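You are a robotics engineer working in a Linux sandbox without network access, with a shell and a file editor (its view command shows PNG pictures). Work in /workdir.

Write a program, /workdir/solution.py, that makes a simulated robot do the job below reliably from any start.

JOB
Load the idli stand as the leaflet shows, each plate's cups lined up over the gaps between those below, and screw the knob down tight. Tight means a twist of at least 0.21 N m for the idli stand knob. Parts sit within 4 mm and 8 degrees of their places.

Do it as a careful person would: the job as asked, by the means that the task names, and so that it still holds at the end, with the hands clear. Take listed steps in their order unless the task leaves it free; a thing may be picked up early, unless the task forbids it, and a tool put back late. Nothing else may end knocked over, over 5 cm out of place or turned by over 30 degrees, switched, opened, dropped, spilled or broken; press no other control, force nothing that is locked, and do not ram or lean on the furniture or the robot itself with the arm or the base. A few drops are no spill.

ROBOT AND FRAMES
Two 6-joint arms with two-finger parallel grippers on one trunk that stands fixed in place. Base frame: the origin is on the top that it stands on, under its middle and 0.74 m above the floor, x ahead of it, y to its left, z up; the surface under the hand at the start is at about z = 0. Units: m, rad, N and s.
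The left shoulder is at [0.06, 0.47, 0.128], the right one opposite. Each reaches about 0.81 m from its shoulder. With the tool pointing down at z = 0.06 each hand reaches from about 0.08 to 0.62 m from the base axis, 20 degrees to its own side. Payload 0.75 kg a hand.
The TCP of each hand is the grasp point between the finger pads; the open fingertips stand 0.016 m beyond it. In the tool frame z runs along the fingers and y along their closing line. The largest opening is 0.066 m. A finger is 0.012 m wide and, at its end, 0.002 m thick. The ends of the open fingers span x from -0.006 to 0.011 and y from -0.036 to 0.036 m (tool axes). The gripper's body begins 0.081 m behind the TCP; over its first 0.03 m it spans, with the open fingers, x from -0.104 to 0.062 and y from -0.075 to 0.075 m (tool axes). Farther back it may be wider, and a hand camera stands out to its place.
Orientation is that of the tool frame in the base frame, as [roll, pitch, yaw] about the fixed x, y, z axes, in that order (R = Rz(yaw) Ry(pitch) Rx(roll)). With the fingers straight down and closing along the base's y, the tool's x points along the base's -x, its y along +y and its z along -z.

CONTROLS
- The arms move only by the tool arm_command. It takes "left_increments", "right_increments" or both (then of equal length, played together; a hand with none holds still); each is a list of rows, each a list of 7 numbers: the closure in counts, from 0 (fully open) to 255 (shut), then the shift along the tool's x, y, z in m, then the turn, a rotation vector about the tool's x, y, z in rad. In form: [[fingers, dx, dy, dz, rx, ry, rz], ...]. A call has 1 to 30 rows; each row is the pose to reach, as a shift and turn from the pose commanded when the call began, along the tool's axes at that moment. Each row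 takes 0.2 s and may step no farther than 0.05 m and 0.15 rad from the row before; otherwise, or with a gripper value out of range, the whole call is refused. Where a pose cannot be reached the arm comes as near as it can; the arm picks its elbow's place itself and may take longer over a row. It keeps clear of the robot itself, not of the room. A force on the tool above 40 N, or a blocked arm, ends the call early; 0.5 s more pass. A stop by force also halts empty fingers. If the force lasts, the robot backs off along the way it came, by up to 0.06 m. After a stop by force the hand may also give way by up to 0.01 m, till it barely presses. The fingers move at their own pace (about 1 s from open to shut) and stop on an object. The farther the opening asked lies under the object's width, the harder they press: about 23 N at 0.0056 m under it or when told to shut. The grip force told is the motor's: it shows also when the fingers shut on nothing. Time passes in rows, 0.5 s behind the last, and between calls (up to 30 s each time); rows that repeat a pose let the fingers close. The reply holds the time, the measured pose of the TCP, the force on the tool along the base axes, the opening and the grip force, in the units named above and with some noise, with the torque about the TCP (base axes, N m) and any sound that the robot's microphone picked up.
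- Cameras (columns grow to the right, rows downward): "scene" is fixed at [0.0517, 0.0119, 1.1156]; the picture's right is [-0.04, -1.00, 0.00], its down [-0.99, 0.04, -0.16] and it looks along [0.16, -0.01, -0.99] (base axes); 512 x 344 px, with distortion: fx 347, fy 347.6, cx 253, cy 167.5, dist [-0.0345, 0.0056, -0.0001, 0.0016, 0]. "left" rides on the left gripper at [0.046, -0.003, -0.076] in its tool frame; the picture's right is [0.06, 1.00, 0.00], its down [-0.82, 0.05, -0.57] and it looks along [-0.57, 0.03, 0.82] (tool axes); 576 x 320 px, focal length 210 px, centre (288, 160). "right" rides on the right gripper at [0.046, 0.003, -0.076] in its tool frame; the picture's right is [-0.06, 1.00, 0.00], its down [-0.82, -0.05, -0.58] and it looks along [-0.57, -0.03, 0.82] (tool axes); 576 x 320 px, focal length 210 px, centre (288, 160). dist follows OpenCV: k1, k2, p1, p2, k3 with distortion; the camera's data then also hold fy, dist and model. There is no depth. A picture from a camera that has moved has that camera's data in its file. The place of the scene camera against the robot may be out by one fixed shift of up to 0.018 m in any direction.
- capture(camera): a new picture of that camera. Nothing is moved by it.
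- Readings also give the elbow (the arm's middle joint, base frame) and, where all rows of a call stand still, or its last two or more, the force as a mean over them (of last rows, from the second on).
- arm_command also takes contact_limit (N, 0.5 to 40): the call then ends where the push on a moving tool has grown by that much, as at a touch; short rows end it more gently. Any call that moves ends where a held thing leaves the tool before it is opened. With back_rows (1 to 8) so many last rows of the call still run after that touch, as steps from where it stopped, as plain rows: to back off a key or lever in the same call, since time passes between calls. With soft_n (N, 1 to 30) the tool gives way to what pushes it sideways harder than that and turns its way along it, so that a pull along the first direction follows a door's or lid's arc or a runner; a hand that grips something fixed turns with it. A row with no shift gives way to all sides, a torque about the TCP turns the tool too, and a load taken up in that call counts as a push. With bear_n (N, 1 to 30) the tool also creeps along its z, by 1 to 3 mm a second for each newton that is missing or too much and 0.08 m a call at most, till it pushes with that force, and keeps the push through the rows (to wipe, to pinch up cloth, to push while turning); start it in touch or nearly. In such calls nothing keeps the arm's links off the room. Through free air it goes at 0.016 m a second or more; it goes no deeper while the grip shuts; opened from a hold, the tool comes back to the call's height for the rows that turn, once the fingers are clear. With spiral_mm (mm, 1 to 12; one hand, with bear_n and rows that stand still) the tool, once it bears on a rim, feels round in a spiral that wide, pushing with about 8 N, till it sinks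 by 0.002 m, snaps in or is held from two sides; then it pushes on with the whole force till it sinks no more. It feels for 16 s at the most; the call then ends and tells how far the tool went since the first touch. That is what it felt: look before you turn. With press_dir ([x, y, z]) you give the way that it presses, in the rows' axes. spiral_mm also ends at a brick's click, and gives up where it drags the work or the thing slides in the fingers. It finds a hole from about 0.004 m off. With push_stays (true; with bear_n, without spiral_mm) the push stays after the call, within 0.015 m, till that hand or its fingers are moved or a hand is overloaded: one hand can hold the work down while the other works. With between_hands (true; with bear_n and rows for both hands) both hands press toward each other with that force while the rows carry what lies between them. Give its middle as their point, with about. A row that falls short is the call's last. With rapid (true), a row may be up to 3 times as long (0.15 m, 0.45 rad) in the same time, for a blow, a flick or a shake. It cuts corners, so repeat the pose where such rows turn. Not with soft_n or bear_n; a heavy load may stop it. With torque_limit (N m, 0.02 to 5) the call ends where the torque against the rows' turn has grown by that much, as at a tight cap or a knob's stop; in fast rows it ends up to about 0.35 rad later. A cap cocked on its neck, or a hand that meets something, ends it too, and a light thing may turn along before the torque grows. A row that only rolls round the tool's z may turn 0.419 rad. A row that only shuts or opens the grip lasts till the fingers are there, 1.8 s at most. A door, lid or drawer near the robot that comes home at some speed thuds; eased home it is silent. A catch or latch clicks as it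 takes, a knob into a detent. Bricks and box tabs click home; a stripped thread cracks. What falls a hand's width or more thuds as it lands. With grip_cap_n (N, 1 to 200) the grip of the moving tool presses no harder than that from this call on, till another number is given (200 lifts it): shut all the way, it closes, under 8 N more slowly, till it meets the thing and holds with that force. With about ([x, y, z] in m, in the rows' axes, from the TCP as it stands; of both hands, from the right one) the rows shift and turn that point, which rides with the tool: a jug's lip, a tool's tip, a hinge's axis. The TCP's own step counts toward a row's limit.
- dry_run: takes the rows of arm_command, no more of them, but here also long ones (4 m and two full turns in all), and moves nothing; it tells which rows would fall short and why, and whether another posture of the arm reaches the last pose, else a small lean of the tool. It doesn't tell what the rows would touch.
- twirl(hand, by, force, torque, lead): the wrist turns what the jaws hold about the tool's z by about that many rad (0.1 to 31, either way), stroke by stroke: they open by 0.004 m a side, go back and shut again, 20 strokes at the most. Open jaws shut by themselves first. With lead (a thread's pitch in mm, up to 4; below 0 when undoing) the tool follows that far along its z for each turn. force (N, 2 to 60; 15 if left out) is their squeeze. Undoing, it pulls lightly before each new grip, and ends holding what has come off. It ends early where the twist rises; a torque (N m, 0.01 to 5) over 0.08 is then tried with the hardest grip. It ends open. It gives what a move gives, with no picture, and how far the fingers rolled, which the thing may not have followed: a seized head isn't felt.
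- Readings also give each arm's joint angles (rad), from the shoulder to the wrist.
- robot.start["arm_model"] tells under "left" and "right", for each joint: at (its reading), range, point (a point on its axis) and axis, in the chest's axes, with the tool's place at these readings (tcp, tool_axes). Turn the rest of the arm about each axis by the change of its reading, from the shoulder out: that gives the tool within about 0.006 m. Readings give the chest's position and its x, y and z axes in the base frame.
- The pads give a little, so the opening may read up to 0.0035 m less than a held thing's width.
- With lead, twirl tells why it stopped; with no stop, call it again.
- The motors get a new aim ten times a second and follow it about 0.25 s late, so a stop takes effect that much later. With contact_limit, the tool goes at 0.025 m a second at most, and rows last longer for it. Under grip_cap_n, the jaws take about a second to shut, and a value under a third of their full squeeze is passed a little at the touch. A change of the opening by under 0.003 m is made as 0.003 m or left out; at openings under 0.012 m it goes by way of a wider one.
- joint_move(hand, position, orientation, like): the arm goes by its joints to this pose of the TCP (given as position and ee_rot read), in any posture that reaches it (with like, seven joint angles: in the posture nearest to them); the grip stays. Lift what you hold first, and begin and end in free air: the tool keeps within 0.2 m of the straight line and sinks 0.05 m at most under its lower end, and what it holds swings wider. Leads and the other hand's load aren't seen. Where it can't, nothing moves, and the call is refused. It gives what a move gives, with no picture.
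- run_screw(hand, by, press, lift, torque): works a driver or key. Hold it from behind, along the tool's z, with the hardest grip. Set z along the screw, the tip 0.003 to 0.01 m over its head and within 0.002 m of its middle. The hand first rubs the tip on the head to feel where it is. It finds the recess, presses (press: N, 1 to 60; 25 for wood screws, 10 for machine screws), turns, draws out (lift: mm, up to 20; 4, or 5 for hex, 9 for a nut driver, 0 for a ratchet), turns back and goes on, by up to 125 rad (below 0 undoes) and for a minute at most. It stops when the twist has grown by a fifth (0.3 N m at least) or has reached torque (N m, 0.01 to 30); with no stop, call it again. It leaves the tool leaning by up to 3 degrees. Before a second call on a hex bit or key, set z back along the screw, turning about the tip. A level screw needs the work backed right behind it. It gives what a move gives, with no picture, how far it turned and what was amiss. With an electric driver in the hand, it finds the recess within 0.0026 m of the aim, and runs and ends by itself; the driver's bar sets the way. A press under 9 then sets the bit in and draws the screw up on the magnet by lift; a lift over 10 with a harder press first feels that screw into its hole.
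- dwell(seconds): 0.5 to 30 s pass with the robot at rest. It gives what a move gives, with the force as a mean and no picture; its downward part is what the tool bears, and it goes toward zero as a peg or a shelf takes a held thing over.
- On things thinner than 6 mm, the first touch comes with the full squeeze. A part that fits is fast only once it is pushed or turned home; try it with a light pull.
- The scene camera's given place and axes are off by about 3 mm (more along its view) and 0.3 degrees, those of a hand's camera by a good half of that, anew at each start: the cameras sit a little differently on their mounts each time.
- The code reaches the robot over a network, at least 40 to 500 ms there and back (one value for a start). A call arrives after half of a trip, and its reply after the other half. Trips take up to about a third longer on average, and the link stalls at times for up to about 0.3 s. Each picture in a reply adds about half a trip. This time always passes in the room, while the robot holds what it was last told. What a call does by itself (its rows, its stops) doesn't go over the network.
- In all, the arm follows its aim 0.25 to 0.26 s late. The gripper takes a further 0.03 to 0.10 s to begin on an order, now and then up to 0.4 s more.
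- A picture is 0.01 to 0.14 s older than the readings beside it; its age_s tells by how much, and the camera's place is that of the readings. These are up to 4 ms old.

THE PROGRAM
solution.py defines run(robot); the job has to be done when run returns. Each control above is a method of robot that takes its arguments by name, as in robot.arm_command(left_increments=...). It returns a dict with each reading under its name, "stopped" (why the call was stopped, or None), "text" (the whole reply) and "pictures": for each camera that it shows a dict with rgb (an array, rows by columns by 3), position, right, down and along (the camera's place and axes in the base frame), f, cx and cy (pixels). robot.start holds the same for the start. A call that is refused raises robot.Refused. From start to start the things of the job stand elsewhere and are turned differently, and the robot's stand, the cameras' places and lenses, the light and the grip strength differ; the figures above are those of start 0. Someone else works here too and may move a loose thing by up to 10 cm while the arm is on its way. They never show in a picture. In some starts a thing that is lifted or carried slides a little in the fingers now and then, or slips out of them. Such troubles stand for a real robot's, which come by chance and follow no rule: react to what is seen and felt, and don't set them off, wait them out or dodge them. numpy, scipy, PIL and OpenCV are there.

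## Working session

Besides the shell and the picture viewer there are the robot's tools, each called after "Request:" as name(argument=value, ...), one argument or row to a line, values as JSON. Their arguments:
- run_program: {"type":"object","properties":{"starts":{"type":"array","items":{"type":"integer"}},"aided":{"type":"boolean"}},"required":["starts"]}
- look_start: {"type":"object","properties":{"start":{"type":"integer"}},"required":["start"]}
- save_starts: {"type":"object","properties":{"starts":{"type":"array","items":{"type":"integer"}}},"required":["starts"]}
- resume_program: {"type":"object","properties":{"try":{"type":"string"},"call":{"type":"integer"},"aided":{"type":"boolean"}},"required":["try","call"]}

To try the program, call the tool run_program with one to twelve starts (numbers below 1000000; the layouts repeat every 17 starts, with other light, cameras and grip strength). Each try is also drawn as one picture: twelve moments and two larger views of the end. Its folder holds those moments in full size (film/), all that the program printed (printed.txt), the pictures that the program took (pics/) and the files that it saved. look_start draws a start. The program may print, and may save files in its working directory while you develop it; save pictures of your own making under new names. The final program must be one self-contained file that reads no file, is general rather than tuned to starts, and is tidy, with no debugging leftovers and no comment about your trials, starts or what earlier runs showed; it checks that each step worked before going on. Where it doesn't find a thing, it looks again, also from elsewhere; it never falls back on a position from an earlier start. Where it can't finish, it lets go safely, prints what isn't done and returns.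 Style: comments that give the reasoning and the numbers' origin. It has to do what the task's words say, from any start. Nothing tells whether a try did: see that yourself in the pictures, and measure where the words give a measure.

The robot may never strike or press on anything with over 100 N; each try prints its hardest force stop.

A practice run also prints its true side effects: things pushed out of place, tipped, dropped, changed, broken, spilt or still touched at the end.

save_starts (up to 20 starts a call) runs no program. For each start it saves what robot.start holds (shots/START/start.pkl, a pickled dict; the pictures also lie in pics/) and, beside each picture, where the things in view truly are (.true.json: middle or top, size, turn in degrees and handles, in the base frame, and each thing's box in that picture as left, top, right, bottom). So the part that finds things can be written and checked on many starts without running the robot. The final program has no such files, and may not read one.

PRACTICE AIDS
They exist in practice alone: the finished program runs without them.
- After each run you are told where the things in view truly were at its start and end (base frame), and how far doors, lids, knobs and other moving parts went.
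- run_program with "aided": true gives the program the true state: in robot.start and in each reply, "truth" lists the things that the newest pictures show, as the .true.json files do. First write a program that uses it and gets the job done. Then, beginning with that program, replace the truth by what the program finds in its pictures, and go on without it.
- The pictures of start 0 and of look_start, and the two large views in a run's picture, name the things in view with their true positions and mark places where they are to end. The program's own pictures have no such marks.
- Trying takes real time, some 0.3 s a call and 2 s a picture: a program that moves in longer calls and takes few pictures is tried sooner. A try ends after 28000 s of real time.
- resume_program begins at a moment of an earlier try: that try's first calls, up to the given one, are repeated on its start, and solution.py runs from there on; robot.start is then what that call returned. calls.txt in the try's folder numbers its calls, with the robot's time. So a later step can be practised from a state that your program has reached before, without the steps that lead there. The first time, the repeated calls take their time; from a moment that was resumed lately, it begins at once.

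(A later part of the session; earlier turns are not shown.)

Request:
run_program(
  starts=[304,316,317,318,319,320,321,322,323,324],
  aided=true,
)

```text
start 304: the program ran to its end; ended at 1448 s after 841 calls; force stops 0; side effects: none; picture: runs/065_start304/film.png
truly, at the start (base frame, m): idli stand middle [0.312, -0.001, 0.081], turned -95.0 degrees; plate spacer middle [0.21, -0.113, 0.009], turned -107.0 degrees; filled idli plate middle [0.405, 0.192, 0.014], turned -88.0 degrees; plate spacer middle [0.075, -0.107, 0.009], turned -106.0 degrees; filled idli plate middle [0.398, -0.222, 0.014], turned -92.0 degrees; plate spacer middle [0.274, 0.097, 0.009], turned -67.0 degrees; filled idli plate middle [0.23, 0.3, 0.014], turned -38.0 degrees; plate spacer middle [0.227, -0.297, 0.009], turned 179.0 degrees; filled idli plate middle [0.257, -0.45, 0.014], turned 104.0 degrees; locking collar middle [0.463, 0.055, 0.005], turned 8.0 degrees; idli stand knob middle [0.206, 0.036, 0.013], turned -111.0 degrees; idli stand leaflet middle [0.612, 0.009, 0.133], turned -90.0 degrees
truly, at the end (base frame, m): idli stand middle [0.295, -0.024, 0.081], turned -105.0 degrees; filled idli plate middle [0.296, -0.023, 0.062], turned -56.0 degrees; filled idli plate middle [0.295, -0.024, 0.03], turned 170.0 degrees; filled idli plate middle [0.296, -0.023, 0.094], turned -102.0 degrees; filled idli plate middle [0.296, -0.023, 0.126], turned -150.0 degrees; locking collar middle [0.296, -0.023, 0.144], turned -20.0 degrees; idli stand knob middle [0.295, -0.024, 0.162], turned 140.0 degrees
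DROP level 1
Trying again: dropped by the probe.
KNOB mode 1
The stand is loaded and the knob is tight.
calls 841 t 1447.6 level 10 tight True

start 316: the program ran to its end; ended at 1234 s after 775 calls; force stops 0; side effects: none; picture: runs/065_start316/film.png
truly, at the start (base frame, m): idli stand middle [0.357, -0.01, 0.081], turned -83.0 degrees; plate spacer middle [0.202, 0.066, 0.009], turned 177.0 degrees; filled idli plate middle [0.4, 0.175, 0.014], turned -82.0 degrees; plate spacer middle [0.252, -0.213, 0.009], turned 160.0 degrees; filled idli plate middle [0.39, -0.191, 0.014], turned -102.0 degrees; plate spacer middle [0.15, -0.095, 0.009], turned -172.0 degrees; filled idli plate middle [0.249, 0.295, 0.014], turned -90.0 degrees; plate spacer middle [0.154, -0.235, 0.009], turned -132.0 degrees; filled idli plate middle [0.327, -0.371, 0.014], turned -121.0 degrees; locking collar middle [0.196, 0.136, 0.005], turned 35.0 degrees; idli stand knob middle [0.237, -0.13, 0.013], turned -71.0 degrees; idli stand leaflet middle [0.615, -0.035, 0.133], turned -90.0 degrees
truly, at the end (base frame, m): idli stand middle [0.334, -0.039, 0.081], turned -85.0 degrees; filled idli plate middle [0.335, -0.039, 0.062], turned -48.0 degrees; filled idli plate middle [0.335, -0.04, 0.03], turned 177.0 degrees; filled idli plate middle [0.334, -0.039, 0.126], turned -49.0 degrees; filled idli plate middle [0.335, -0.039, 0.094], turned 176.0 degrees; locking collar middle [0.334, -0.039, 0.144], turned 2.0 degrees; idli stand knob middle [0.334, -0.039, 0.162], turned 59.0 degrees
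DROP level 4
Trying again: dropped by the probe.
KNOB mode 0
The stand is loaded and the knob is tight.
calls 775 t 1234.1 level 10 tight True

start 317: the program ran to its end; ended at 3167 s after 1330 calls; force stops 0; side effects: none; picture: runs/065_start317/film.png
truly, at the start (base frame, m): idli stand middle [0.313, -0.067, 0.081], turned -88.0 degrees; plate spacer middle [0.113, -0.152, 0.009], turned -160.0 degrees; filled idli plate middle [0.384, 0.113, 0.014], turned -90.0 degrees; plate spacer middle [0.153, 0.001, 0.009], turned 37.0 degrees; filled idli plate middle [0.359, -0.247, 0.014], turned -97.0 degrees; plate spacer middle [0.258, 0.068, 0.009], turned -159.0 degrees; filled idli plate middle [0.381, 0.348, 0.014], turned -135.0 degrees; plate spacer middle [0.101, -0.34, 0.009], turned -166.0 degrees; filled idli plate middle [0.273, -0.395, 0.014], turned -87.0 degrees; locking collar middle [0.189, 0.071, 0.005], turned -158.0 degrees; idli stand knob middle [0.135, -0.055, 0.013], turned -76.0 degrees; idli stand leaflet middle [0.614, -0.048, 0.133], turned -91.0 degrees
truly, at the end (base frame, m): idli stand middle [0.314, -0.066, 0.081], turned -88.0 degrees; filled idli plate middle [0.314, -0.066, 0.031], turned 179.0 degrees; filled idli plate middle [0.314, -0.066, 0.063], turned -45.0 degrees; filled idli plate middle [0.314, -0.065, 0.126], turned 136.0 degrees; filled idli plate middle [0.314, -0.065, 0.094], turned -179.0 degrees; locking collar middle [0.313, -0.066, 0.144], turned -142.0 degrees; idli stand knob middle [0.36, -0.08, 0.141], turned 94.0 degrees
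Trying again: the right arm stopped: stopped in row 5 (right hand): the held thing left the tool; the commanded pose is now the measured one.
Trying again: the plate is not where it was seen.
DROP level 6
Trying again: dropped by the probe.
KNOB mode 1
Trying again: the knob is not where it was seen.
Trying again: no knob was found.
Trying again: no knob was found.
Trying again: no knob was found.
Trying again: no knob was found.
Trying again: no knob was found.
Trying again: no knob was found.
Trying again: no knob was found.
Trying again: no knob was found.
Trying again: no knob was found.
Not done: 1 knob not on the stand; the knob is not screwed tight.
calls 1330 t 3166.8 level 9 tight False

start 318: the program ran to its end; ended at 1379 s after 764 calls; force stops 0; side effects: none; picture: runs/065_start318/film.png
truly, at the start (base frame, m): idli stand middle [0.32, -0.059, 0.081], turned -89.0 degrees; plate spacer middle [0.15, -0.059, 0.009], turned -93.0 degrees; filled idli plate middle [0.382, 0.145, 0.014], turned -82.0 degrees; plate spacer middle [0.392, -0.424, 0.009], turned -46.0 degrees; filled idli plate middle [0.4, -0.245, 0.014], turned -104.0 degrees; plate spacer middle [0.268, -0.191, 0.009], turned -157.0 degrees; filled idli plate middle [0.207, 0.312, 0.014], turned -80.0 degrees; plate spacer middle [0.151, -0.117, 0.009], turned -168.0 degrees; filled idli plate middle [0.273, -0.426, 0.014], turned -91.0 degrees; locking collar middle [0.231, 0.099, 0.005], turned -111.0 degrees; idli stand knob middle [0.184, -0.003, 0.013], turned -83.0 degrees; idli stand leaflet middle [0.609, -0.06, 0.133], turned -90.0 degrees
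truly, at the end (base frame, m): idli stand middle [0.314, -0.06, 0.081], turned -90.0 degrees; filled idli plate middle [0.314, -0.061, 0.062], turned -138.0 degrees; filled idli plate middle [0.313, -0.061, 0.03], turned 178.0 degrees; filled idli plate middle [0.314, -0.061, 0.126], turned 40.0 degrees; filled idli plate middle [0.314, -0.061, 0.094], turned 176.0 degrees; locking collar middle [0.314, -0.061, 0.144], turned -168.0 degrees; idli stand knob middle [0.314, -0.06, 0.162], turned -142.0 degrees
DROP level 7
Trying again: dropped by the probe.
KNOB mode 0
The stand is loaded and the knob is tight.
calls 764 t 1378.3 level 10 tight True

start 319: the program ran to its end; ended at 1561 s after 1031 calls; force stops 0; side effects: none; picture: runs/065_start319/film.png
truly, at the start (base frame, m): idli stand middle [0.31, -0.01, 0.081], turned -90.0 degrees; plate spacer middle [0.417, -0.017, 0.009], turned -180.0 degrees; filled idli plate middle [0.377, 0.181, 0.014], turned 0.0 degrees; plate spacer middle [0.09, 0.087, 0.009], turned 164.0 degrees; filled idli plate middle [0.377, -0.173, 0.014], turned -91.0 degrees; plate spacer middle [0.043, 0.207, 0.009], turned 7.0 degrees; filled idli plate middle [0.256, 0.423, 0.014], turned 20.0 degrees; plate spacer middle [0.227, 0.153, 0.009], turned 88.0 degrees; filled idli plate middle [0.38, -0.39, 0.014], turned -62.0 degrees; locking collar middle [0.226, -0.139, 0.005], turned 101.0 degrees; idli stand knob middle [0.137, -0.019, 0.013], turned -114.0 degrees; idli stand leaflet middle [0.612, 0.013, 0.133], turned -89.0 degrees
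truly, at the end (base frame, m): idli stand middle [0.291, -0.026, 0.081], turned -90.0 degrees; filled idli plate middle [0.292, -0.027, 0.062], turned -45.0 degrees; filled idli plate middle [0.291, -0.026, 0.03], turned -180.0 degrees; filled idli plate middle [0.291, -0.026, 0.126], turned -135.0 degrees; filled idli plate middle [0.291, -0.026, 0.094], turned -90.0 degrees; locking collar middle [0.291, -0.027, 0.144], turned 155.0 degrees; idli stand knob middle [0.291, -0.026, 0.162], turned -49.0 degrees
DROP level 0
Trying again: dropped by the probe.
Trying again: the plate is not where it was seen.
Trying again: the left arm stopped: stopped in row 7 (left hand): the held thing left the tool; the commanded pose is now the measured one.
KNOB mode 2
Trying again: the knob has not gone onto the rod.
The stand is loaded and the knob is tight.
calls 1031 t 1561.2 level 10 tight True

start 320: the program ran to its end; ended at 1354 s after 823 calls; force stops 0; side effects: none; picture: runs/065_start320/film.png
truly, at the start (base frame, m): idli stand middle [0.346, 0.045, 0.081], turned -84.0 degrees; plate spacer middle [0.202, 0.057, 0.009], turned -74.0 degrees; filled idli plate middle [0.369, 0.217, 0.014], turned -94.0 degrees; plate spacer middle [0.137, 0.095, 0.009], turned 14.0 degrees; filled idli plate middle [0.376, -0.137, 0.014], turned -85.0 degrees; plate spacer middle [0.104, -0.063, 0.009], turned 106.0 degrees; filled idli plate middle [0.271, 0.438, 0.014], turned -129.0 degrees; plate spacer middle [0.186, -0.098, 0.009], turned 27.0 degrees; filled idli plate middle [0.145, -0.273, 0.014], turned 35.0 degrees; locking collar middle [0.242, 0.257, 0.005], turned 125.0 degrees; idli stand knob middle [0.145, 0.022, 0.013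], turned -110.0 degrees; idli stand leaflet middle [0.615, 0.022, 0.133], turned -90.0 degrees
truly, at the end (base frame, m): idli stand middle [0.341, 0.051, 0.081], turned -92.0 degrees; filled idli plate middle [0.341, 0.051, 0.03], turned -9.0 degrees; filled idli plate middle [0.341, 0.05, 0.062], turned -144.0 degrees; filled idli plate middle [0.341, 0.051, 0.126], turned -55.0 degrees; filled idli plate middle [0.342, 0.051, 0.094], turned 80.0 degrees; locking collar middle [0.341, 0.051, 0.144], turned 70.0 degrees; idli stand knob middle [0.341, 0.051, 0.162], turned -106.0 degrees
Trying again: the plate is not where it was seen.
DROP level 7
Trying again: dropped by the probe.
KNOB mode 0
The stand is loaded and the knob is tight.
calls 823 t 1353.5 level 10 tight True

start 321: the program ran to its end; ended at 1441 s after 924 calls; force stops 0; side effects: none; picture: runs/065_start321/film.png
truly, at the start (base frame, m): idli stand middle [0.312, -0.001, 0.081], turned -95.0 degrees; plate spacer middle [0.21, -0.113, 0.009], turned -107.0 degrees; filled idli plate middle [0.405, 0.192, 0.014], turned -88.0 degrees; filled idli plate middle [0.398, -0.222, 0.014], turned -92.0 degrees; plate spacer middle [0.274, 0.097, 0.009], turned -67.0 degrees; filled idli plate middle [0.23, 0.3, 0.014], turned -38.0 degrees; plate spacer middle [0.227, -0.297, 0.009], turned 179.0 degrees; filled idli plate middle [0.257, -0.45, 0.014], turned 104.0 degrees; locking collar middle [0.463, 0.055, 0.005], turned 8.0 degrees; idli stand knob middle [0.206, 0.036, 0.013], turned -111.0 degrees; idli stand leaflet middle [0.612, 0.009, 0.133], turned -90.0 degrees
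truly, at the end (base frame, m): idli stand middle [0.3, -0.031, 0.081], turned -96.0 degrees; filled idli plate middle [0.3, -0.031, 0.062], turned -48.0 degrees; filled idli plate middle [0.3, -0.032, 0.03], turned 178.0 degrees; filled idli plate middle [0.3, -0.031, 0.094], turned -119.0 degrees; filled idli plate middle [0.299, -0.031, 0.126], turned 174.0 degrees; locking collar middle [0.299, -0.031, 0.144], turned -63.0 degrees; idli stand knob middle [0.3, -0.031, 0.162], turned 9.0 degrees
DROP level 3
Trying again: dropped by the probe.
Trying again: the right arm stopped: stopped in row 3 (right hand): the held thing left the tool; the commanded pose is now the measured one.
KNOB mode 1
Trying again: the plate is not where it was seen.
The stand is loaded and the knob is tight.
calls 924 t 1441.4 level 10 tight True

start 322: the program ran to its end; ended at 1144 s after 759 calls; force stops 0; side effects: none; picture: runs/065_start322/film.png
truly, at the start (base frame, m): idli stand middle [0.322, -0.003, 0.081], turned -99.0 degrees; plate spacer middle [0.242, 0.121, 0.009], turned 31.0 degrees; filled idli plate middle [0.4, 0.189, 0.014], turned -87.0 degrees; plate spacer middle [0.2, 0.18, 0.009], turned 110.0 degrees; filled idli plate middle [0.382, -0.206, 0.014], turned -106.0 degrees; plate spacer middle [0.445, -0.053, 0.009], turned 11.0 degrees; filled idli plate middle [0.22, 0.333, 0.014], turned -67.0 degrees; plate spacer middle [0.183, 0.092, 0.009], turned -110.0 degrees; filled idli plate middle [0.173, -0.296, 0.014], turned -98.0 degrees; locking collar middle [0.154, -0.057, 0.005], turned 0.0 degrees; idli stand knob middle [0.205, -0.143, 0.013], turned -94.0 degrees; idli stand leaflet middle [0.609, -0.01, 0.133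], turned -90.0 degrees
truly, at the end (base frame, m): idli stand middle [0.295, -0.029, 0.081], turned -103.0 degrees; filled idli plate middle [0.295, -0.029, 0.062], turned -46.0 degrees; filled idli plate middle [0.294, -0.029, 0.03], turned -91.0 degrees; filled idli plate middle [0.295, -0.029, 0.126], turned 44.0 degrees; filled idli plate middle [0.294, -0.03, 0.094], turned 180.0 degrees; locking collar middle [0.294, -0.029, 0.144], turned 56.0 degrees; idli stand knob middle [0.295, -0.029, 0.162], turned -135.0 degrees
DROP level 7
Trying again: dropped by the probe.
KNOB mode 0
The stand is loaded and the knob is tight.
calls 759 t 1144.4 level 10 tight True

start 323: the program ran to its end; ended at 1249 s after 765 calls; force stops 0; side effects: none; picture: runs/065_start323/film.png
truly, at the start (base frame, m): idli stand middle [0.309, 0.042, 0.081], turned -92.0 degrees; plate spacer middle [0.467, 0.034, 0.009], turned 110.0 degrees; filled idli plate middle [0.359, 0.229, 0.014], turned -92.0 degrees; plate spacer middle [0.161, 0.188, 0.009], turned 74.0 degrees; filled idli plate middle [0.379, -0.136, 0.014], turned -8.0 degrees; plate spacer middle [0.237, 0.14, 0.009], turned 112.0 degrees; filled idli plate middle [0.363, 0.477, 0.014], turned -77.0 degrees; plate spacer middle [0.22, -0.12, 0.009], turned -22.0 degrees; filled idli plate middle [0.149, -0.296, 0.014], turned 160.0 degrees; locking collar middle [0.41, 0.097, 0.005], turned 117.0 degrees; idli stand knob middle [0.142, 0.049, 0.013], turned -66.0 degrees; idli stand leaflet middle [0.61, 0.047, 0.133], turned -91.0 degrees
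truly, at the end (base frame, m): idli stand middle [0.308, 0.043, 0.081], turned -92.0 degrees; filled idli plate middle [0.308, 0.043, 0.062], turned -136.0 degrees; filled idli plate middle [0.309, 0.043, 0.03], turned 90.0 degrees; filled idli plate middle [0.308, 0.044, 0.126], turned -137.0 degrees; filled idli plate middle [0.308, 0.044, 0.094], turned -2.0 degrees; locking collar middle [0.308, 0.044, 0.144], turned 152.0 degrees; idli stand knob middle [0.308, 0.043, 0.162], turned -81.0 degrees
DROP level 8
Trying again: dropped by the probe.
Trying again: the knob is not where it was seen.
KNOB mode 2
The stand is loaded and the knob is tight.
calls 765 t 1248.7 level 10 tight True

start 324: the program ran to its end; ended at 1155 s after 821 calls; force stops 0; side effects: none; picture: runs/065_start324/film.png
truly, at the start (base frame, m): idli stand middle [0.3, -0.008, 0.081], turned 86.0 degrees; plate spacer middle [0.083, 0.046, 0.009], turned 63.0 degrees; filled idli plate middle [0.4, 0.175, 0.014], turned -82.0 degrees; plate spacer middle [0.42, 0.051, 0.009], turned -44.0 degrees; filled idli plate middle [0.391, -0.19, 0.014], turned -95.0 degrees; plate spacer middle [0.184, 0.069, 0.009], turned 136.0 degrees; filled idli plate middle [0.329, 0.359, 0.014], turned -64.0 degrees; plate spacer middle [0.249, -0.183, 0.009], turned -116.0 degrees; filled idli plate middle [0.322, -0.392, 0.014], turned -92.0 degrees; locking collar middle [0.251, 0.168, 0.005], turned 126.0 degrees; idli stand knob middle [0.197, -0.009, 0.013], turned -118.0 degrees; idli stand leaflet middle [0.615, 0.086, 0.133], turned -91.0 degrees
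truly, at the end (base frame, m): idli stand middle [0.298, -0.032, 0.081], turned 80.0 degrees; filled idli plate middle [0.298, -0.032, 0.062], turned -51.0 degrees; filled idli plate middle [0.297, -0.031, 0.03], turned 174.0 degrees; filled idli plate middle [0.298, -0.032, 0.126], turned -51.0 degrees; filled idli plate middle [0.298, -0.032, 0.094], turned -6.0 degrees; locking collar middle [0.298, -0.032, 0.144], turned 150.0 degrees; idli stand knob middle [0.298, -0.032, 0.162], turned -55.0 degrees
DROP level 5
Trying again: dropped by the probe.
KNOB mode 1
The stand is loaded and the knob is tight.
calls 821 t 1154.6 level 10 tight True
```

```bash
cd /workdir; ls; ls runs | tail -30; wc -l src/*.py; cat dev/build.sh
```

```text
__pycache__
dev
pics
runs
shots
solution.py
src
start0
v
062_start302
062_start303
063_start292
063_start294
063_start297
063_start299
063_start302
063_start303
064_start304
064_start305
064_start306
064_start307
064_start308
064_start309
064_start310
064_start311
064_start312
064_start313
064_start314
064_start315
065_start304
065_start316
065_start317
065_start318
065_start319
065_start320
065_start321
065_start322
065_start323
065_start324
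   15 src/0_doc.py
  213 src/a_geom.py
  370 src/b_see.py
  212 src/c_arm.py
  119 src/d_find.py
  127 src/e_plan.py
  199 src/f_scene.py
  636 src/g_job.py
 1891 total
#!/bin/bash
# build.sh [extra files...]: dev build; build.sh final: clean build
cd /workdir
if [ "$1" = final ]; then cat src/[0a-y]_*.py > solution.py; else cat src/[0a-y]_*.py "$@" dev/wrap.py > solution.py; fi
python -m py_compile solution.py && wc -l solution.py
```

```bash
cd /workdir; cat src/g_job.py
```

```text
# ------------------------------------------------------------------ the job
class Job(Scene):
    FAIR, NARROW = 0.5, 0.3     # grades of merit
    # Farther than this from the shoulder, an upright hand over the rod has the arm nearly straight.
    KNOB_REACH = 0.505
    # Offsets tried if a bore misses the rod. The chamfers take up 2.3 mm, so these leave no gap. Their x is toward
    # the shoulder, which comes first: a soft arm that bears on the rod's tip gives way outward.
    SEARCH = np.vstack([np.zeros(3), 2.5 * MM * unit(np.array([0, 60, -60, 180, 120, -120]) * DEG),
                        5 * MM * unit(np.arange(10) * 36 * DEG)])
    ROLL = 2.4     # the knob is turned between this and its negative; the wrist's stops are at 3.05
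    # The stand alone slips round at under 0.2 N m. This push adds half as much again, and the pads still hold it.
    PRESS = 7.0
    # 0.21 N m is asked for. The fingers and the stand give way at about 0.33.
    TWIST, LEAST_TWIST, WRIST_FRICTION = 0.26, 0.24, 0.035
    HOVER = 0.045     # so high, the fingers clear all that lies on the table
    BERTH = 0.07      # so far from the plates' rims, a part leaves room for half the hand's width
    PATIENCE = 20     # steps for one part, of which a mishap takes two

    def __init__(self, robot):
        super().__init__(robot)
        self.checked = 0         # so many parts have been seen on their seats
        self.tight = False
        self.bearing = False     # whether the knob has been felt to bear on the collar
        self.barred = []         # tool poses at which taking or leaving a thing has failed

    # ---- choosing
    def gap_yaw(self, level):
        """The yaw that puts a plate's cups over the gaps below. The lowest plate is set square to the robot."""
        below = self.plates()[:level // 2]
        return self.world.yaw(below[-1]) + (level // 2 + 1 - len(below)) * QUARTER / 2 if below else 0.0

    def best_seat(self, arm, level, grip):
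        """Merit and pose of the best way to hold a part on its seat, given its pose in the tool frame."""
        kind = ORDER[level]
        yaws = self.gap_yaw(level) + np.arange(4) * QUARTER if kind == "plate" else ALL_ROUND
        poses = [upright(self.rod + UP * SEATS[level], yaw) for yaw in yaws]
        return self.room().best_hold(arm.chain, kind, grip, poses)

    def best_way(self, thing, foot, room, leans=(LEAN,), headings=None, arms=None, level=None):
        """The best way to take a thing that rests on `foot`; with `level`, such that it can go on to that seat."""
        ways = []
        for arm, lean in product(arms or self.arms, leans):
            onward = 1.0 if level is None else None
            for heading in yaw_of(foot) + np.arange(48) * 7.5 * DEG if headings is None else headings:
                tool = grasp(thing.kind, foot, heading, lean, thing.tilt)
                merit = room.merit(arm.chain, tool, thing.kind) - any(alike(tool, other) for other in self.barred)
                if merit > 0:
                    if onward is None or thing.kind == "plate" and level is not None:
                        onward = self.best_seat(arm, level, inverse(tool) @ foot)[0]
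                    merit = 0.9 * min(merit, onward) + 0.1 * min(max(merit, onward), 2 * min(merit, onward))
                    # A plate's hub is narrowest 22.5 degrees from the cups. Held otherwise, it may turn in the fingers.
                    if thing.kind == "plate" and abs(wrap(heading - yaw_of(foot) - 22.5 * DEG, 45 * DEG)) > DEG:
                        merit *= 0.6
                ways.append(Way(merit, arm, heading, lean))
        return max(ways, key=lambda way: way.merit)

    def way_to_right(self, thing, foot, room):
        """The best way to take a toppled part such that leaning the hand over will right it, and the yaw to give it."""
        swing, options = thing.tilt - next_tilt(thing.tilt), []
        # Any yaw will do for a knob that is upside down, and either end of a spacer.
        for yaw in yaw_of(foot) + ALL_ROUND[::1 if thing.tilt == np.pi else 12 if thing.kind == "spacer" else 24]:
            for heading, lean in ((yaw, MIDDLE_LEAN - swing / 2), (yaw + np.pi, MIDDLE_LEAN + swing / 2)):
                options.append((self.best_way(thing, foot, room, [lean], [heading]), yaw))
        return max(options, key=lambda option: option[0].merit)

    def turns(self):
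        """The loose parts with their levels, in order. Those nearest to the stand go first, while there is room."""
        waiting = {kind: self.loose(kind) for kind in ORDER}
        return [(waiting[kind].pop(0), level) for level, kind in enumerate(ORDER)
                if level >= len(self.stack) and waiting[kind]]

    def way_to_seat(self, thing, level, foot=None):
        """The best way to take an upright part when its turn has come."""
        gone = [other for other, its_level in self.turns() if its_level < level or other.index == thing.index]
        room = self.room(level, gone)
        foot = self.world.foot(thing) if foot is None else foot
        return self.best_way(thing, foot, room, [LEAN * (thing.kind != "knob")], level=level)

    def free_spot(self, thing, level, arm, grip, tilt, least=0.1):
        """The nearest foot on which a hand with this grip can leave the thing so tilted, and take it on from there.

        If there is none of fair merit, one above `least` will do.
        """
        room, left, rest = self.room(len(self.stack), [thing]), copy.copy(thing), resting(thing.kind, tilt)
        left.tilt = tilt
        spots = np.array([[x, y, 0] for x in np.arange(0.09, 0.43, 0.03) for y in np.arange(-0.36, 0.37, 0.03)])
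        spots = spots[(room.free_radius(spots) > RADIUS[thing.kind] + 0.025)
                      & (np.linalg.norm(spots - self.rod, axis=1) > 0.19)]
        cost = np.linalg.norm(spots - self.world.place(thing), axis=1)
        if not self.surveyed:     # after a mishap the stand may be up to 10 cm from where it was
            cost += 3 * np.maximum(0.29 - np.linalg.norm(spots - self.rod, axis=1), 0)
        if self.lacking() and thing.kind == "plate":     # what is lacking may lie under it
            cost += np.linalg.norm(spots - self.world.place(thing), axis=1) < 2 * RADIUS["plate"]
        for tool in self.barred:
            cost += np.linalg.norm((spots - tool[:3, 3])[:, :2], axis=1) < 0.06
        best = None
        for spot in spots[np.argsort(cost)]:
            feet = [upright(spot, yaw) for yaw in ALL_ROUND]
            feet = [foot for foot in feet if not tilt or self.way_to_right(left, foot, room)[0].merit > self.FAIR]
            merit, foot = room.best_hold(arm.chain, thing.kind, grip @ inverse(rest), feet)
            if merit > least and not tilt:
                merit = min(merit, self.way_to_seat(left, level, foot).merit)
            if merit > self.FAIR:
                return foot
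            if merit > least:
                best, least = foot, merit
        return best

    def in_the_way(self, thing):
        """Whether it is a fallen plate that leans on the stand or on other parts, or lies where the next has to go."""
        # A lean is measured to a degree. A spacer that is hidden under its rim gives a plate little more than two.
        leans = self.world.foot(thing)[2, 2] < np.cos((1.5 if self.lacking() else 3) * DEG)
        return thing.kind == "plate" and (leans or self.world.apart(thing, self.rod) < 0.15)

    def knob_reach(self, places):
        return np.min([np.linalg.norm((places - arm.chain.shoulder)[..., :2], axis=-1) for arm in self.arms], axis=0)

    def spot_for_stand(self):
        """Where the stand had best be to reach the knob and all parts: within 36 mm of its place, if that will do."""
        shifts = np.arange(0, 0.14, 4 * MM)[:, None, None] * unit(np.arange(36) * 10 * DEG)
        spots = self.rod + shifts.reshape(-1, 3)
        moved, reach = np.linalg.norm(spots - self.rod, axis=1), self.knob_reach(spots) - self.KNOB_REACH
        cost = np.maximum(reach, 0) + 10 * np.maximum(reach - 0.018, 0) + 0.1 * moved + 2 * np.maximum(moved - 0.036, 0)
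        blocked = self.room().free_radius(spots) < RADIUS["plate" if self.plates() else "stand"] + 8 * MM
        for thing in self.loose():
            # A plate on the stand must not reach far over one on the table, and the hand needs room at a small part.
            apart = np.linalg.norm(spots - self.world.place(thing), axis=1)
            blocked |= apart < 0.16 * (thing.kind == "plate")
            cost += 0.4 * np.maximum(0.11 - apart, 0)
            cost += 5 * thing.hemmed * np.maximum(self.BERTH + RADIUS["plate"] + RADIUS[thing.kind] - apart, 0)
        return spots[np.argmin(cost + (blocked & (moved > 0)))]

    # ---- handling
    def hover(self, thing, way):
        """Brings the open hand over the pose in which it would hold the thing."""
        tool = grasp(thing.kind, self.world.foot(thing) @ frame(UP * self.HOVER), way.heading, way.lean, thing.tilt)
        self.hand_over(way.arm)
        way.arm.opening = Arm.FULL_OPENING
        way.arm.move(aloft(tool), polar=True)
        self.watch_stand(way.arm)
        way.arm.move(tool)

    def close_on(self, thing, way):
        world, arm, kind = self.world, way.arm, thing.kind

        def above(rise):
            return grasp(kind, world.foot(thing) @ frame(UP * rise), way.heading, way.lean, thing.tilt)

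        shown = [thing] + [self.marker] * (thing is self.stand)     # a hand at the rod may see only one of the two
        self.barred.append(above(0))     # unless it succeeds
        self.hover(thing, way)
        self.confirm(arm, *shown)
        arm.opening = GRIP_WIDTH[kind] + PLAY
        arm.settle(above(0.022), 2 * MM, 3 * MM)
        arm.step(above(0.012))
        self.confirm(arm, *shown)
        arm.step(above(0.006))
        arm.step(above(0.0025))
        if max(arm.settle(above(0), 1.2 * MM, 1.5 * MM, 6)) > 2.2 * MM:
            raise Mishap(f"the fingers did not get round the {kind}")
        arm.fingers(0.0)
        if not arm.fits(thing):
            raise Mishap(f"the fingers did not close on the {kind}")
        self.barred.pop()

    def take(self, thing, way):
        self.close_on(thing, way)
        self.astray.add(thing.kind)
        if thing.tilt:     # the pads have squared it up
            self.world.turn_to(thing, way.heading + QUARTER * round((self.world.yaw(thing) - way.heading) / QUARTER))
        way.arm.held, way.arm.grip = thing, inverse(way.arm.camera) @ self.world.pose(thing)

    def lift(self, arm):
        tool = shifted(arm.tool, UP * 0.012)
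        arm.step(tool)
        # It must rise clear of the rod and of the plates on it.
        away = (arm.part[:3, 3] - self.rod) * [1, 1, 0]
        need = (RADIUS["plate"] if self.plates() else ROD_RADIUS) + RADIUS[arm.held.kind] + 0.025
        away *= max(need / np.linalg.norm(away) - 1, 0)
        arm.move(shifted(tool, away + UP * max(0.02, np.linalg.norm(away) / 2)))
        self.check_grip(arm)
        arm.rise()

    def check_grip(self, arm):
        """Makes sure that the part is still held, and finds how it lies in the fingers now."""
        if not arm.fits(arm.held):
            raise Mishap(f"the {arm.held.kind} is no longer in the fingers")
        if arm.held.tilt:
            return     # the fingers hide too much of its silhouette
        view, _ = self.look(arm)
        support, grip = refit(view, arm.held, arm.grip, inverse(arm.camera) @ arm.tool)
        if support > 0.35:     # a held part shows 0.5 to 0.9 of its outline
            arm.grip = grip
        elif self.surveyed:     # after a mishap it has to be put down, however it lies
            raise Mishap(f"the {arm.held.kind} does not lie as it should in the fingers")

    def check_in_line(self, arm):
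        """Checks the grip, and that the held part is over or on the rod: else it would go down beside it."""
        misses = self.marker.misses
        self.check_grip(arm)
        # Beside the rod, a spacer's axis is 13 mm from the rod's; the search takes it 5 mm off at most.
        if self.marker.misses > misses or self.world.apart(self.stand, arm.part[:3, 3]) > 10 * MM:
            arm.held.mounted = False
            raise Mishap(f"the {arm.held.kind} and the rod are not seen in line")

    def let_go(self, arm, thing):
        """Opens the fingers and raises them just over the thing."""
        arm.held = None
        arm.fingers(GRIP_WIDTH[thing.kind] + PLAY)
        arm.move(shifted(arm.tool, UP * 0.025))
        arm.fingers(Arm.FULL_OPENING)

    def lower(self, arm, pose):
        """Brings the held thing down to this pose on the table, however it lies in the fingers."""
        def at(height):
            return arm.holding(shifted(pose, UP * height))

        if arm.held is not self.stand:
            arm.move(aloft(at(0)), polar=True)
            if self.surveyed:
                self.watch_stand(arm)
            arm.move(at(0.03))
            self.check_grip(arm)
            arm.step(at(0.015))
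        for height in (8 * MM, 3 * MM):
            arm.step(at(height))
        for _ in range(3):
            # On the way down friction reads as up to 10 N. Well over that, it is the table.
            if arm.push > 15 or arm.settle(at(0), tries=1)[1] < 1.2 * MM:
                break

    def set_down(self, arm, foot):
        thing, rest = arm.held, resting(arm.held.kind, arm.held.tilt)
        self.barred.append(arm.holding(foot @ rest))     # unless it succeeds
        self.lower(arm, foot @ rest)
        self.barred.pop()
        foot = arm.part @ inverse(rest)
        self.world.put(thing, [*foot[:2, 3], 0, yaw_of(foot)], [2 * MM, 2 * MM, 0.1 * MM, 0.05])
        self.let_go(arm, thing)
        if self.surveyed and not thing.tilt:
            self.confirm(arm, thing)
            self.astray.discard(thing.kind)
        arm.rise()

    def relocate(self, thing, level, way, tilt, least=0.1):
        """Takes a part that way and leaves it so tilted on a free spot. Tells whether there was one."""
        tool = grasp(thing.kind, self.world.foot(thing), way.heading, way.lean, thing.tilt)
        foot = self.free_spot(thing, level, way.arm, inverse(tool) @ self.world.pose(thing), tilt, least)
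        if foot is not None:
            self.take(thing, way)
            self.lift(way.arm)
            toppled, thing.tilt = bool(thing.tilt), tilt
            self.set_down(way.arm, foot)
            thing.doubtful = toppled     # it may have rolled, or fallen over again
        return foot is not None

    def move_aside(self, thing, level, least, margin=6 * MM):
        """Takes a part as it lies to where the hand will get at it, by a way with more merit than `least`, if any."""
        room, foot = self.room(len(self.stack), [thing]), self.world.foot(thing)
        room.margin = margin
        # The pads go on either side of a toppled part, or on its two ends if it lies level.
        headings = yaw_of(foot) + ALL_ROUND[::6 if thing.tilt == QUARTER else 12] if 0 < thing.tilt < np.pi else None
< truncated lines 265-332 >
...poses:
            left = [np.inf] * 3
            while left[-1] > slack:
                if left[-1] > left[-3] - 0.5 * MM:     # two steps have gained nothing
                    return False
                arm.step(pose)
                left.append((arm.tool - pose)[2, 3])
        return True

    def on_rod(self, arm):
        """A function that gives the tool pose for the held part at a height on the rod, turned as it is to end."""
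        merit, seat = self.best_seat(arm, len(self.stack), inverse(arm.tool) @ arm.part)
        if merit <= 0:
            raise Mishap(f"the {arm.held.kind} has slid too far in the fingers")
        return lambda height: arm.holding(frame(self.rod + UP * height, seat[:3, :3]))

    def thread(self, arm):
        """Brings the held part's bore onto the rod. Returns `on_rod`'s function, with the offset that did it."""
        kind, centred, aside = arm.held.kind, self.on_rod(arm), self.SEARCH[0]
        over = HEIGHT["stand"] - HUB_FROM * (kind == "plate")     # where the bore meets the rod's tip

        def at(height):
            return shifted(centred(height), aside)

        arm.move(drawn_back(aloft(at(over + 16 * MM)), 0.11), polar=True)
        self.check_grip(arm)
        self.watch_stand(arm)
        arm.move(aloft(at(over + 16 * MM)))
        arm.step(at(over + 14 * MM))
        for aside in carry(spin(2, np.arctan2(*(arm.chain.shoulder - self.rod)[1::-1])), self.SEARCH):
            self.check_grip(arm)
            # Each miss may swing the part between the pads, till the hand can no longer lean so as to hold it level.
            if ease(arm.chain, at(over)) <= 0:
                raise Mishap(f"the {kind} has slid too far in the fingers")
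            arm.step(at(over + 9 * MM))
            arm.step(at(over + 5 * MM))
            self.check_in_line(arm)
            arm.settle(at(over + 3 * MM), along=1.5 * MM)
            depths = (0, 2 * MM, COUNTERBORE - MM) if kind == "knob" else (0, 3 * MM, 7 * MM)
            if self.sink(arm, [at(over - depth) for depth in depths]):
                arm.held.mounted = True
                return at
            arm.move(at(over + 12 * MM))
        raise Mishap(f"the {kind} did not find the rod")

    def seat(self, arm, at):
        """Guides a threaded part down to its seat and leaves it there."""
        thing, level = arm.held, len(self.stack)
        # At the lowest seat the hand's housing would meet the rod's tip, so that spacer drops the last bit.
        housing = carry(at(SEATS[level]), HOUSING)
        end = SEATS[level] + max(HEIGHT["stand"] - housing[:, 2].min(), 0.5 * MM)
        for _ in range(4):
            heights = np.arange(arm.part[2, 3] - 8 * MM, end + 7 * MM, -14 * MM)
            self.sink(arm, (at(height) for height in (*heights, end + 4 * MM)), 3 * MM)
            # If the hand was stopped, the part may have slid in the fingers and be down already.
            self.check_in_line(arm)
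            if arm.part[2, 3] < end + 7 * MM:
                break
        else:
            raise Mishap(f"the {thing.kind} did not go down the rod")
        self.sink(arm, [at(end + 2 * MM), at(end)])     # what is left of that, it slides by itself
        self.stacked(thing, yaw_of(arm.part))
        self.let_go(arm, thing)
        self.inspect(arm, thing)
        self.checked = len(self.stack)

    def stacked(self, thing, yaw):
        height = HEIGHT["stand"] - COUNTERBORE if thing.kind == "knob" else SEATS[len(self.stack)]
        self.world.loosen([self.stand] + self.stack, [1.5 * MM, 1.5 * MM, 0, 0.01])
        self.world.put(thing, [*self.rod[:2], height, yaw], [0.4 * MM, 0.4 * MM, 0.7 * MM, 0.04], self.stand)
        self.stack.append(thing)
        thing.mounted = True
        self.cover()

    def unstack(self):
        thing = self.stack.pop()
        thing.mounted = False
        self.cover()
        return thing

    def cover(self):
        """Notes how far up the top part hides the things below it."""
        *below, top = [self.stand] + self.stack
        top.covered = 0.0
        for thing in below:
            thing.covered = self.world.place(top)[2] + HEIGHT[top.kind]

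    def check_top(self):
        """After a mishap at the rod: looks whether the last part is on it. If not, it has to be found again."""
        thing = self.stack[-1]
        way = self.best_way(thing, self.world.pose(thing), self.room())
        self.hover(thing, way)
        if not self.shows(way.arm, thing):
            self.unstack()
            self.surveyed = False
        self.checked = len(self.stack)
        way.arm.rise()

    def turn_plate(self, angle):
        """Turns the top plate on the rod by its hub."""
        plate, world = self.marker, self.world
        way = self.best_way(plate, world.foot(plate), self.room())
        self.close_on(plate, way)
        way.arm.settle(upright(self.rod, angle) @ frame(-self.rod) @ way.arm.tool, tries=3)
        world.turn_to(plate, world.yaw(plate) + angle)
        world.loosen([self.stand] + self.stack, [1.5 * MM, 1.5 * MM])
        world.loosen([plate], [0, 0, 0, 0.05])
        self.let_go(way.arm, plate)
        self.inspect(way.arm, plate)

    def sight_rod(self, arm):
        """Looks at the stand from the posture in which the hand will come with a plate that hides it."""
        self.hand_over(arm)
        heading = np.arctan2(*(self.rod - arm.chain.shoulder)[1::-1])
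        arm.move(drawn_back(aloft(grasp("spacer", frame(self.rod), heading, LEAN)), 0.08), polar=True)
        self.confirm(arm, self.marker)

    # ---- the knob
    def try_knob(self, arm, at):
        """Makes sure by a push and a short turn that the held knob is on the rod: else it would fall when let go."""
        knob, bottom = arm.held, HEIGHT["stand"] - COUNTERBORE
        # One camera tells a held part's height only to 3 mm, so the hand goes on by that much unless it is stopped.
        self.sink(arm, [at(bottom - 3 * MM)])
        arm.press(self.PRESS)
        arm.roll(0.8)
        sunk = bottom - arm.part[2, 3]
        arm.press(-self.PRESS)
        self.stacked(knob, 0.0)
        arm.held = None
        # A knob that has met the rod's tip off centre swings between the pads and lets the hand down by 2 cm.
        # But weak fingers slide up to a centimetre down a knob that rests on its thread. A look tells which it is.
        if sunk > 5 * MM and not self.shows(arm, knob):
            arm.held = self.unstack()
            arm.roll(-1.2)     # in case the thread has caught after all
            raise Mishap("the knob has not gone onto the rod")

    def follow_stand(self, arm):
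        """Turning the knob walks the stand by a millimetre or two. Returns the angle that it has turned clockwise."""
        yaw = self.world.yaw(self.marker)
        self.world.loosen([self.stand] + self.stack, [2 * MM, 2 * MM, 0, 0.05])
        self.world.loosen(self.stack[-1:], [0, 0, 0.5 * MM, 0])
        self.confirm(arm, self.marker)
        return yaw - self.world.yaw(self.marker)

    def stroke(self, arm):
        """Turns the gripped knob as far as the wrist goes or till it resists, and lets go. Returns the twist felt."""
        twists = [0.0, 0.0]
        arm.press(self.PRESS)
        while arm.rolled < self.ROLL - 0.05 and np.mean(twists[-2:]) < self.TWIST:
            # Once the knob bears on the collar, its twist grows by 0.04 N m in a tenth of a radian.
            self.bearing |= min(twists[-2:]) > 0.11
            bearing = self.bearing or twists[-1] > 0.08
            arm.roll(min(0.1 if bearing else 0.4, self.ROLL - arm.rolled))
            twists.append(arm.twist - self.WRIST_FRICTION)
            # More turning is no use once the stand goes round too or the knob works out of the fingers.
            if not arm.fits(self.stack[-1]) or bearing and self.follow_stand(arm) > 2.5 * DEG:
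                break
        arm.press(-self.PRESS)
        arm.fingers(GRIP_WIDTH["knob"] + 1.3 * PLAY)
        self.follow_stand(arm)
        return np.convolve(twists, [0.5, 0.5]).max()     # two readings together, for their noise of 0.02 N m

    def screw_down(self, arm):
        """With the fingers shut on the knob: runs it down stroke by stroke, and tightens it."""
        knob, world, home = self.stack[-1], self.world, self.rod
        for _ in range(16):     # it takes 8 strokes: the pitch is 1.25 mm
            twist = self.stroke(arm)
            seated = world.place(knob)[2] < SEATS[-1] + 2.5 * MM
            if twist > self.LEAST_TWIST:
                break
            # Back by whole eighths of a turn, at which the knob's flats meet the pads again.
            arm.roll(-np.pi / 4 * int((arm.rolled + self.ROLL) / (np.pi / 4)), 0.4)
            self.confirm(arm, knob)
            # A grip that is off centre walks the stand, so it is put off centre toward where the stand was.
            spot = self.rod + np.clip(0.3 * (home - self.rod), -1.2 * MM, 1.2 * MM)
            tool = grasp("knob", frame(spot + UP * world.place(knob)[2]), heading_of(arm.tool), 0.0)
            # The last step goes down, so that the joints' friction takes nothing from the push.
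            arm.step(shifted(tool, UP * 3 * MM))
            arm.settle(tool, along=1.5 * MM, tries=4)
            arm.fingers(0.0)
            if not arm.fits(knob):
                raise Mishap("the fingers did not close on the knob")
        else:
            raise Mishap("the knob did not get tight")
        if not seated:
            raise Mishap("the knob binds above the collar")
        self.tight = True
        arm.fingers(Arm.FULL_OPENING)
        arm.rise()

    # ---- the whole
    def advance(self):
        """Does the next thing that needs doing."""
        level, world = len(self.stack), self.world
        if not self.surveyed or any(thing.misses > 2 for thing in self.loose() + [self.marker]):
            return self.survey()
        if self.checked < level:
            return self.check_top()
        if level == len(ORDER):
            way = self.best_way(self.stack[-1], world.pose(self.stack[-1]), self.room(), [0.0])
            self.close_on(self.stack[-1], way)
            return self.screw_down(way.arm)
        # Once there are parts on the stand, it is moved only if it has to be.
        far = self.knob_reach(self.rod) > self.KNOB_REACH + (0.022 if self.stack else 0.012)
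        if far or any(thing.hemmed for thing in self.loose()):
            spot = self.spot_for_stand()
            if np.linalg.norm(spot - self.rod) > 8 * MM:
                return self.shift_stand(spot)
        for thing, its_level in self.turns():
            if self.in_the_way(thing):
                return self.survey() if self.move_aside(thing, its_level, 0) else self.make_room(thing, its_level)
        if len(self.plates()) > 1 and "collar" in ORDER[level:]:
            amiss = wrap(self.gap_yaw(self.stack.index(self.marker)) - world.yaw(self.marker), QUARTER)
            # Half the 8 degrees allowed: the rest is for the measurement and the tightening.
            if abs(amiss) > 4 * DEG:
                return self.turn_plate(amiss)
        for thing, its_level in self.turns():
            if thing.doubtful:
                return self.examine(thing)
            if thing.tilt:
                if self.stand_up(thing, its_level):
                    return
            elif thing.kind != "plate":
                merit = self.way_to_seat(thing, its_level).merit
                # A little under fair, or else a part that was just put on a fair spot might be moved again.
                if merit < self.FAIR - 0.1 and self.move_aside(thing, its_level, max(merit + 0.2, 0)):
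                    return
        parts = self.loose(ORDER[level])
        if not parts:
            raise Mishap(f"no {ORDER[level]} was found")
        options = [(self.way_to_seat(thing, level), thing) for thing in parts if not thing.tilt]
        options = [(way, thing) for way, thing in options if way.merit > 0]
        if not options:
            return self.make_room(parts[0], level)
        way, thing = max(options, key=lambda option: min(option[0].merit, self.NARROW))
        arm = way.arm
        if thing.kind == "plate":
            self.sight_rod(arm)
        self.take(thing, way)
        self.lift(arm)
        at = self.thread(arm)
        if thing.kind == "knob":
            self.try_knob(arm, at)
            return self.screw_down(arm)
        self.seat(arm, at)

    def recover(self):
        """Empties the hands without harm and gets them clear, so that everything can be looked for again."""
        self.surveyed = False
        for arm in self.arms:
            thing = arm.held
            if thing and thing is not self.stand:
                # What is lost right over the rod has most likely gone down it. `check_top` will tell.
                if thing.mounted or not arm.fits(thing) and self.world.apart(self.stand, arm.part[:3, 3]) < 3 * MM:
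                    self.stacked(thing, yaw_of(arm.part))
                elif arm.fits(thing):
                    arm.rise()
                    level = ORDER.index(thing.kind, len(self.stack))
                    foot = self.free_spot(thing, level, arm, inverse(arm.tool) @ arm.part, thing.tilt)
                    self.set_down(arm, self.world.foot(thing) if foot is None else foot)
            arm.held = None
            arm.fingers(max(arm.opening, min(arm.width + PLAY, Arm.FULL_OPENING)))
            arm.rise()

    def work(self):
        """Goes on step by step. After a mishap it clears the hands and looks for everything again."""
        steps, shaken = Counter(), False
        while not self.tight and steps[len(self.stack)] < self.PATIENCE:
            steps[len(self.stack)] += 1
            try:
                if shaken:
                    self.recover()
                    shaken = False
                self.advance()
            except Mishap as mishap:
                print(f"Trying again: {mishap}.")
                shaken = True

    def withdraw(self):
        """Leaves the hands empty and clear of the things."""
        for _ in range(3):
            try:
                self.recover()
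                return self.hand_over()
            except Mishap as mishap:
                print(f"While withdrawing: {mishap}.")
        print("Not done: the hands could not be brought to rest.")

    def report(self):
        if self.tight:
            print("The stand is loaded and the knob is tight.")
        else:
            left = Counter(ORDER[self.checked:])
            missing = "".join(f"{count} {kind}{'s' * (count > 1)} not on the stand; " for kind, count in left.items())
            print(f"Not done: {missing}the knob is not screwed tight.")


def run(robot):
    job = Job(robot)
    try:
        job.work()
    except Exception as fault:     # whatever it is, the hands must still let go and get clear
        print(f"Stopped by a fault: {fault!r}.")
    job.withdraw()
    job.report()
```

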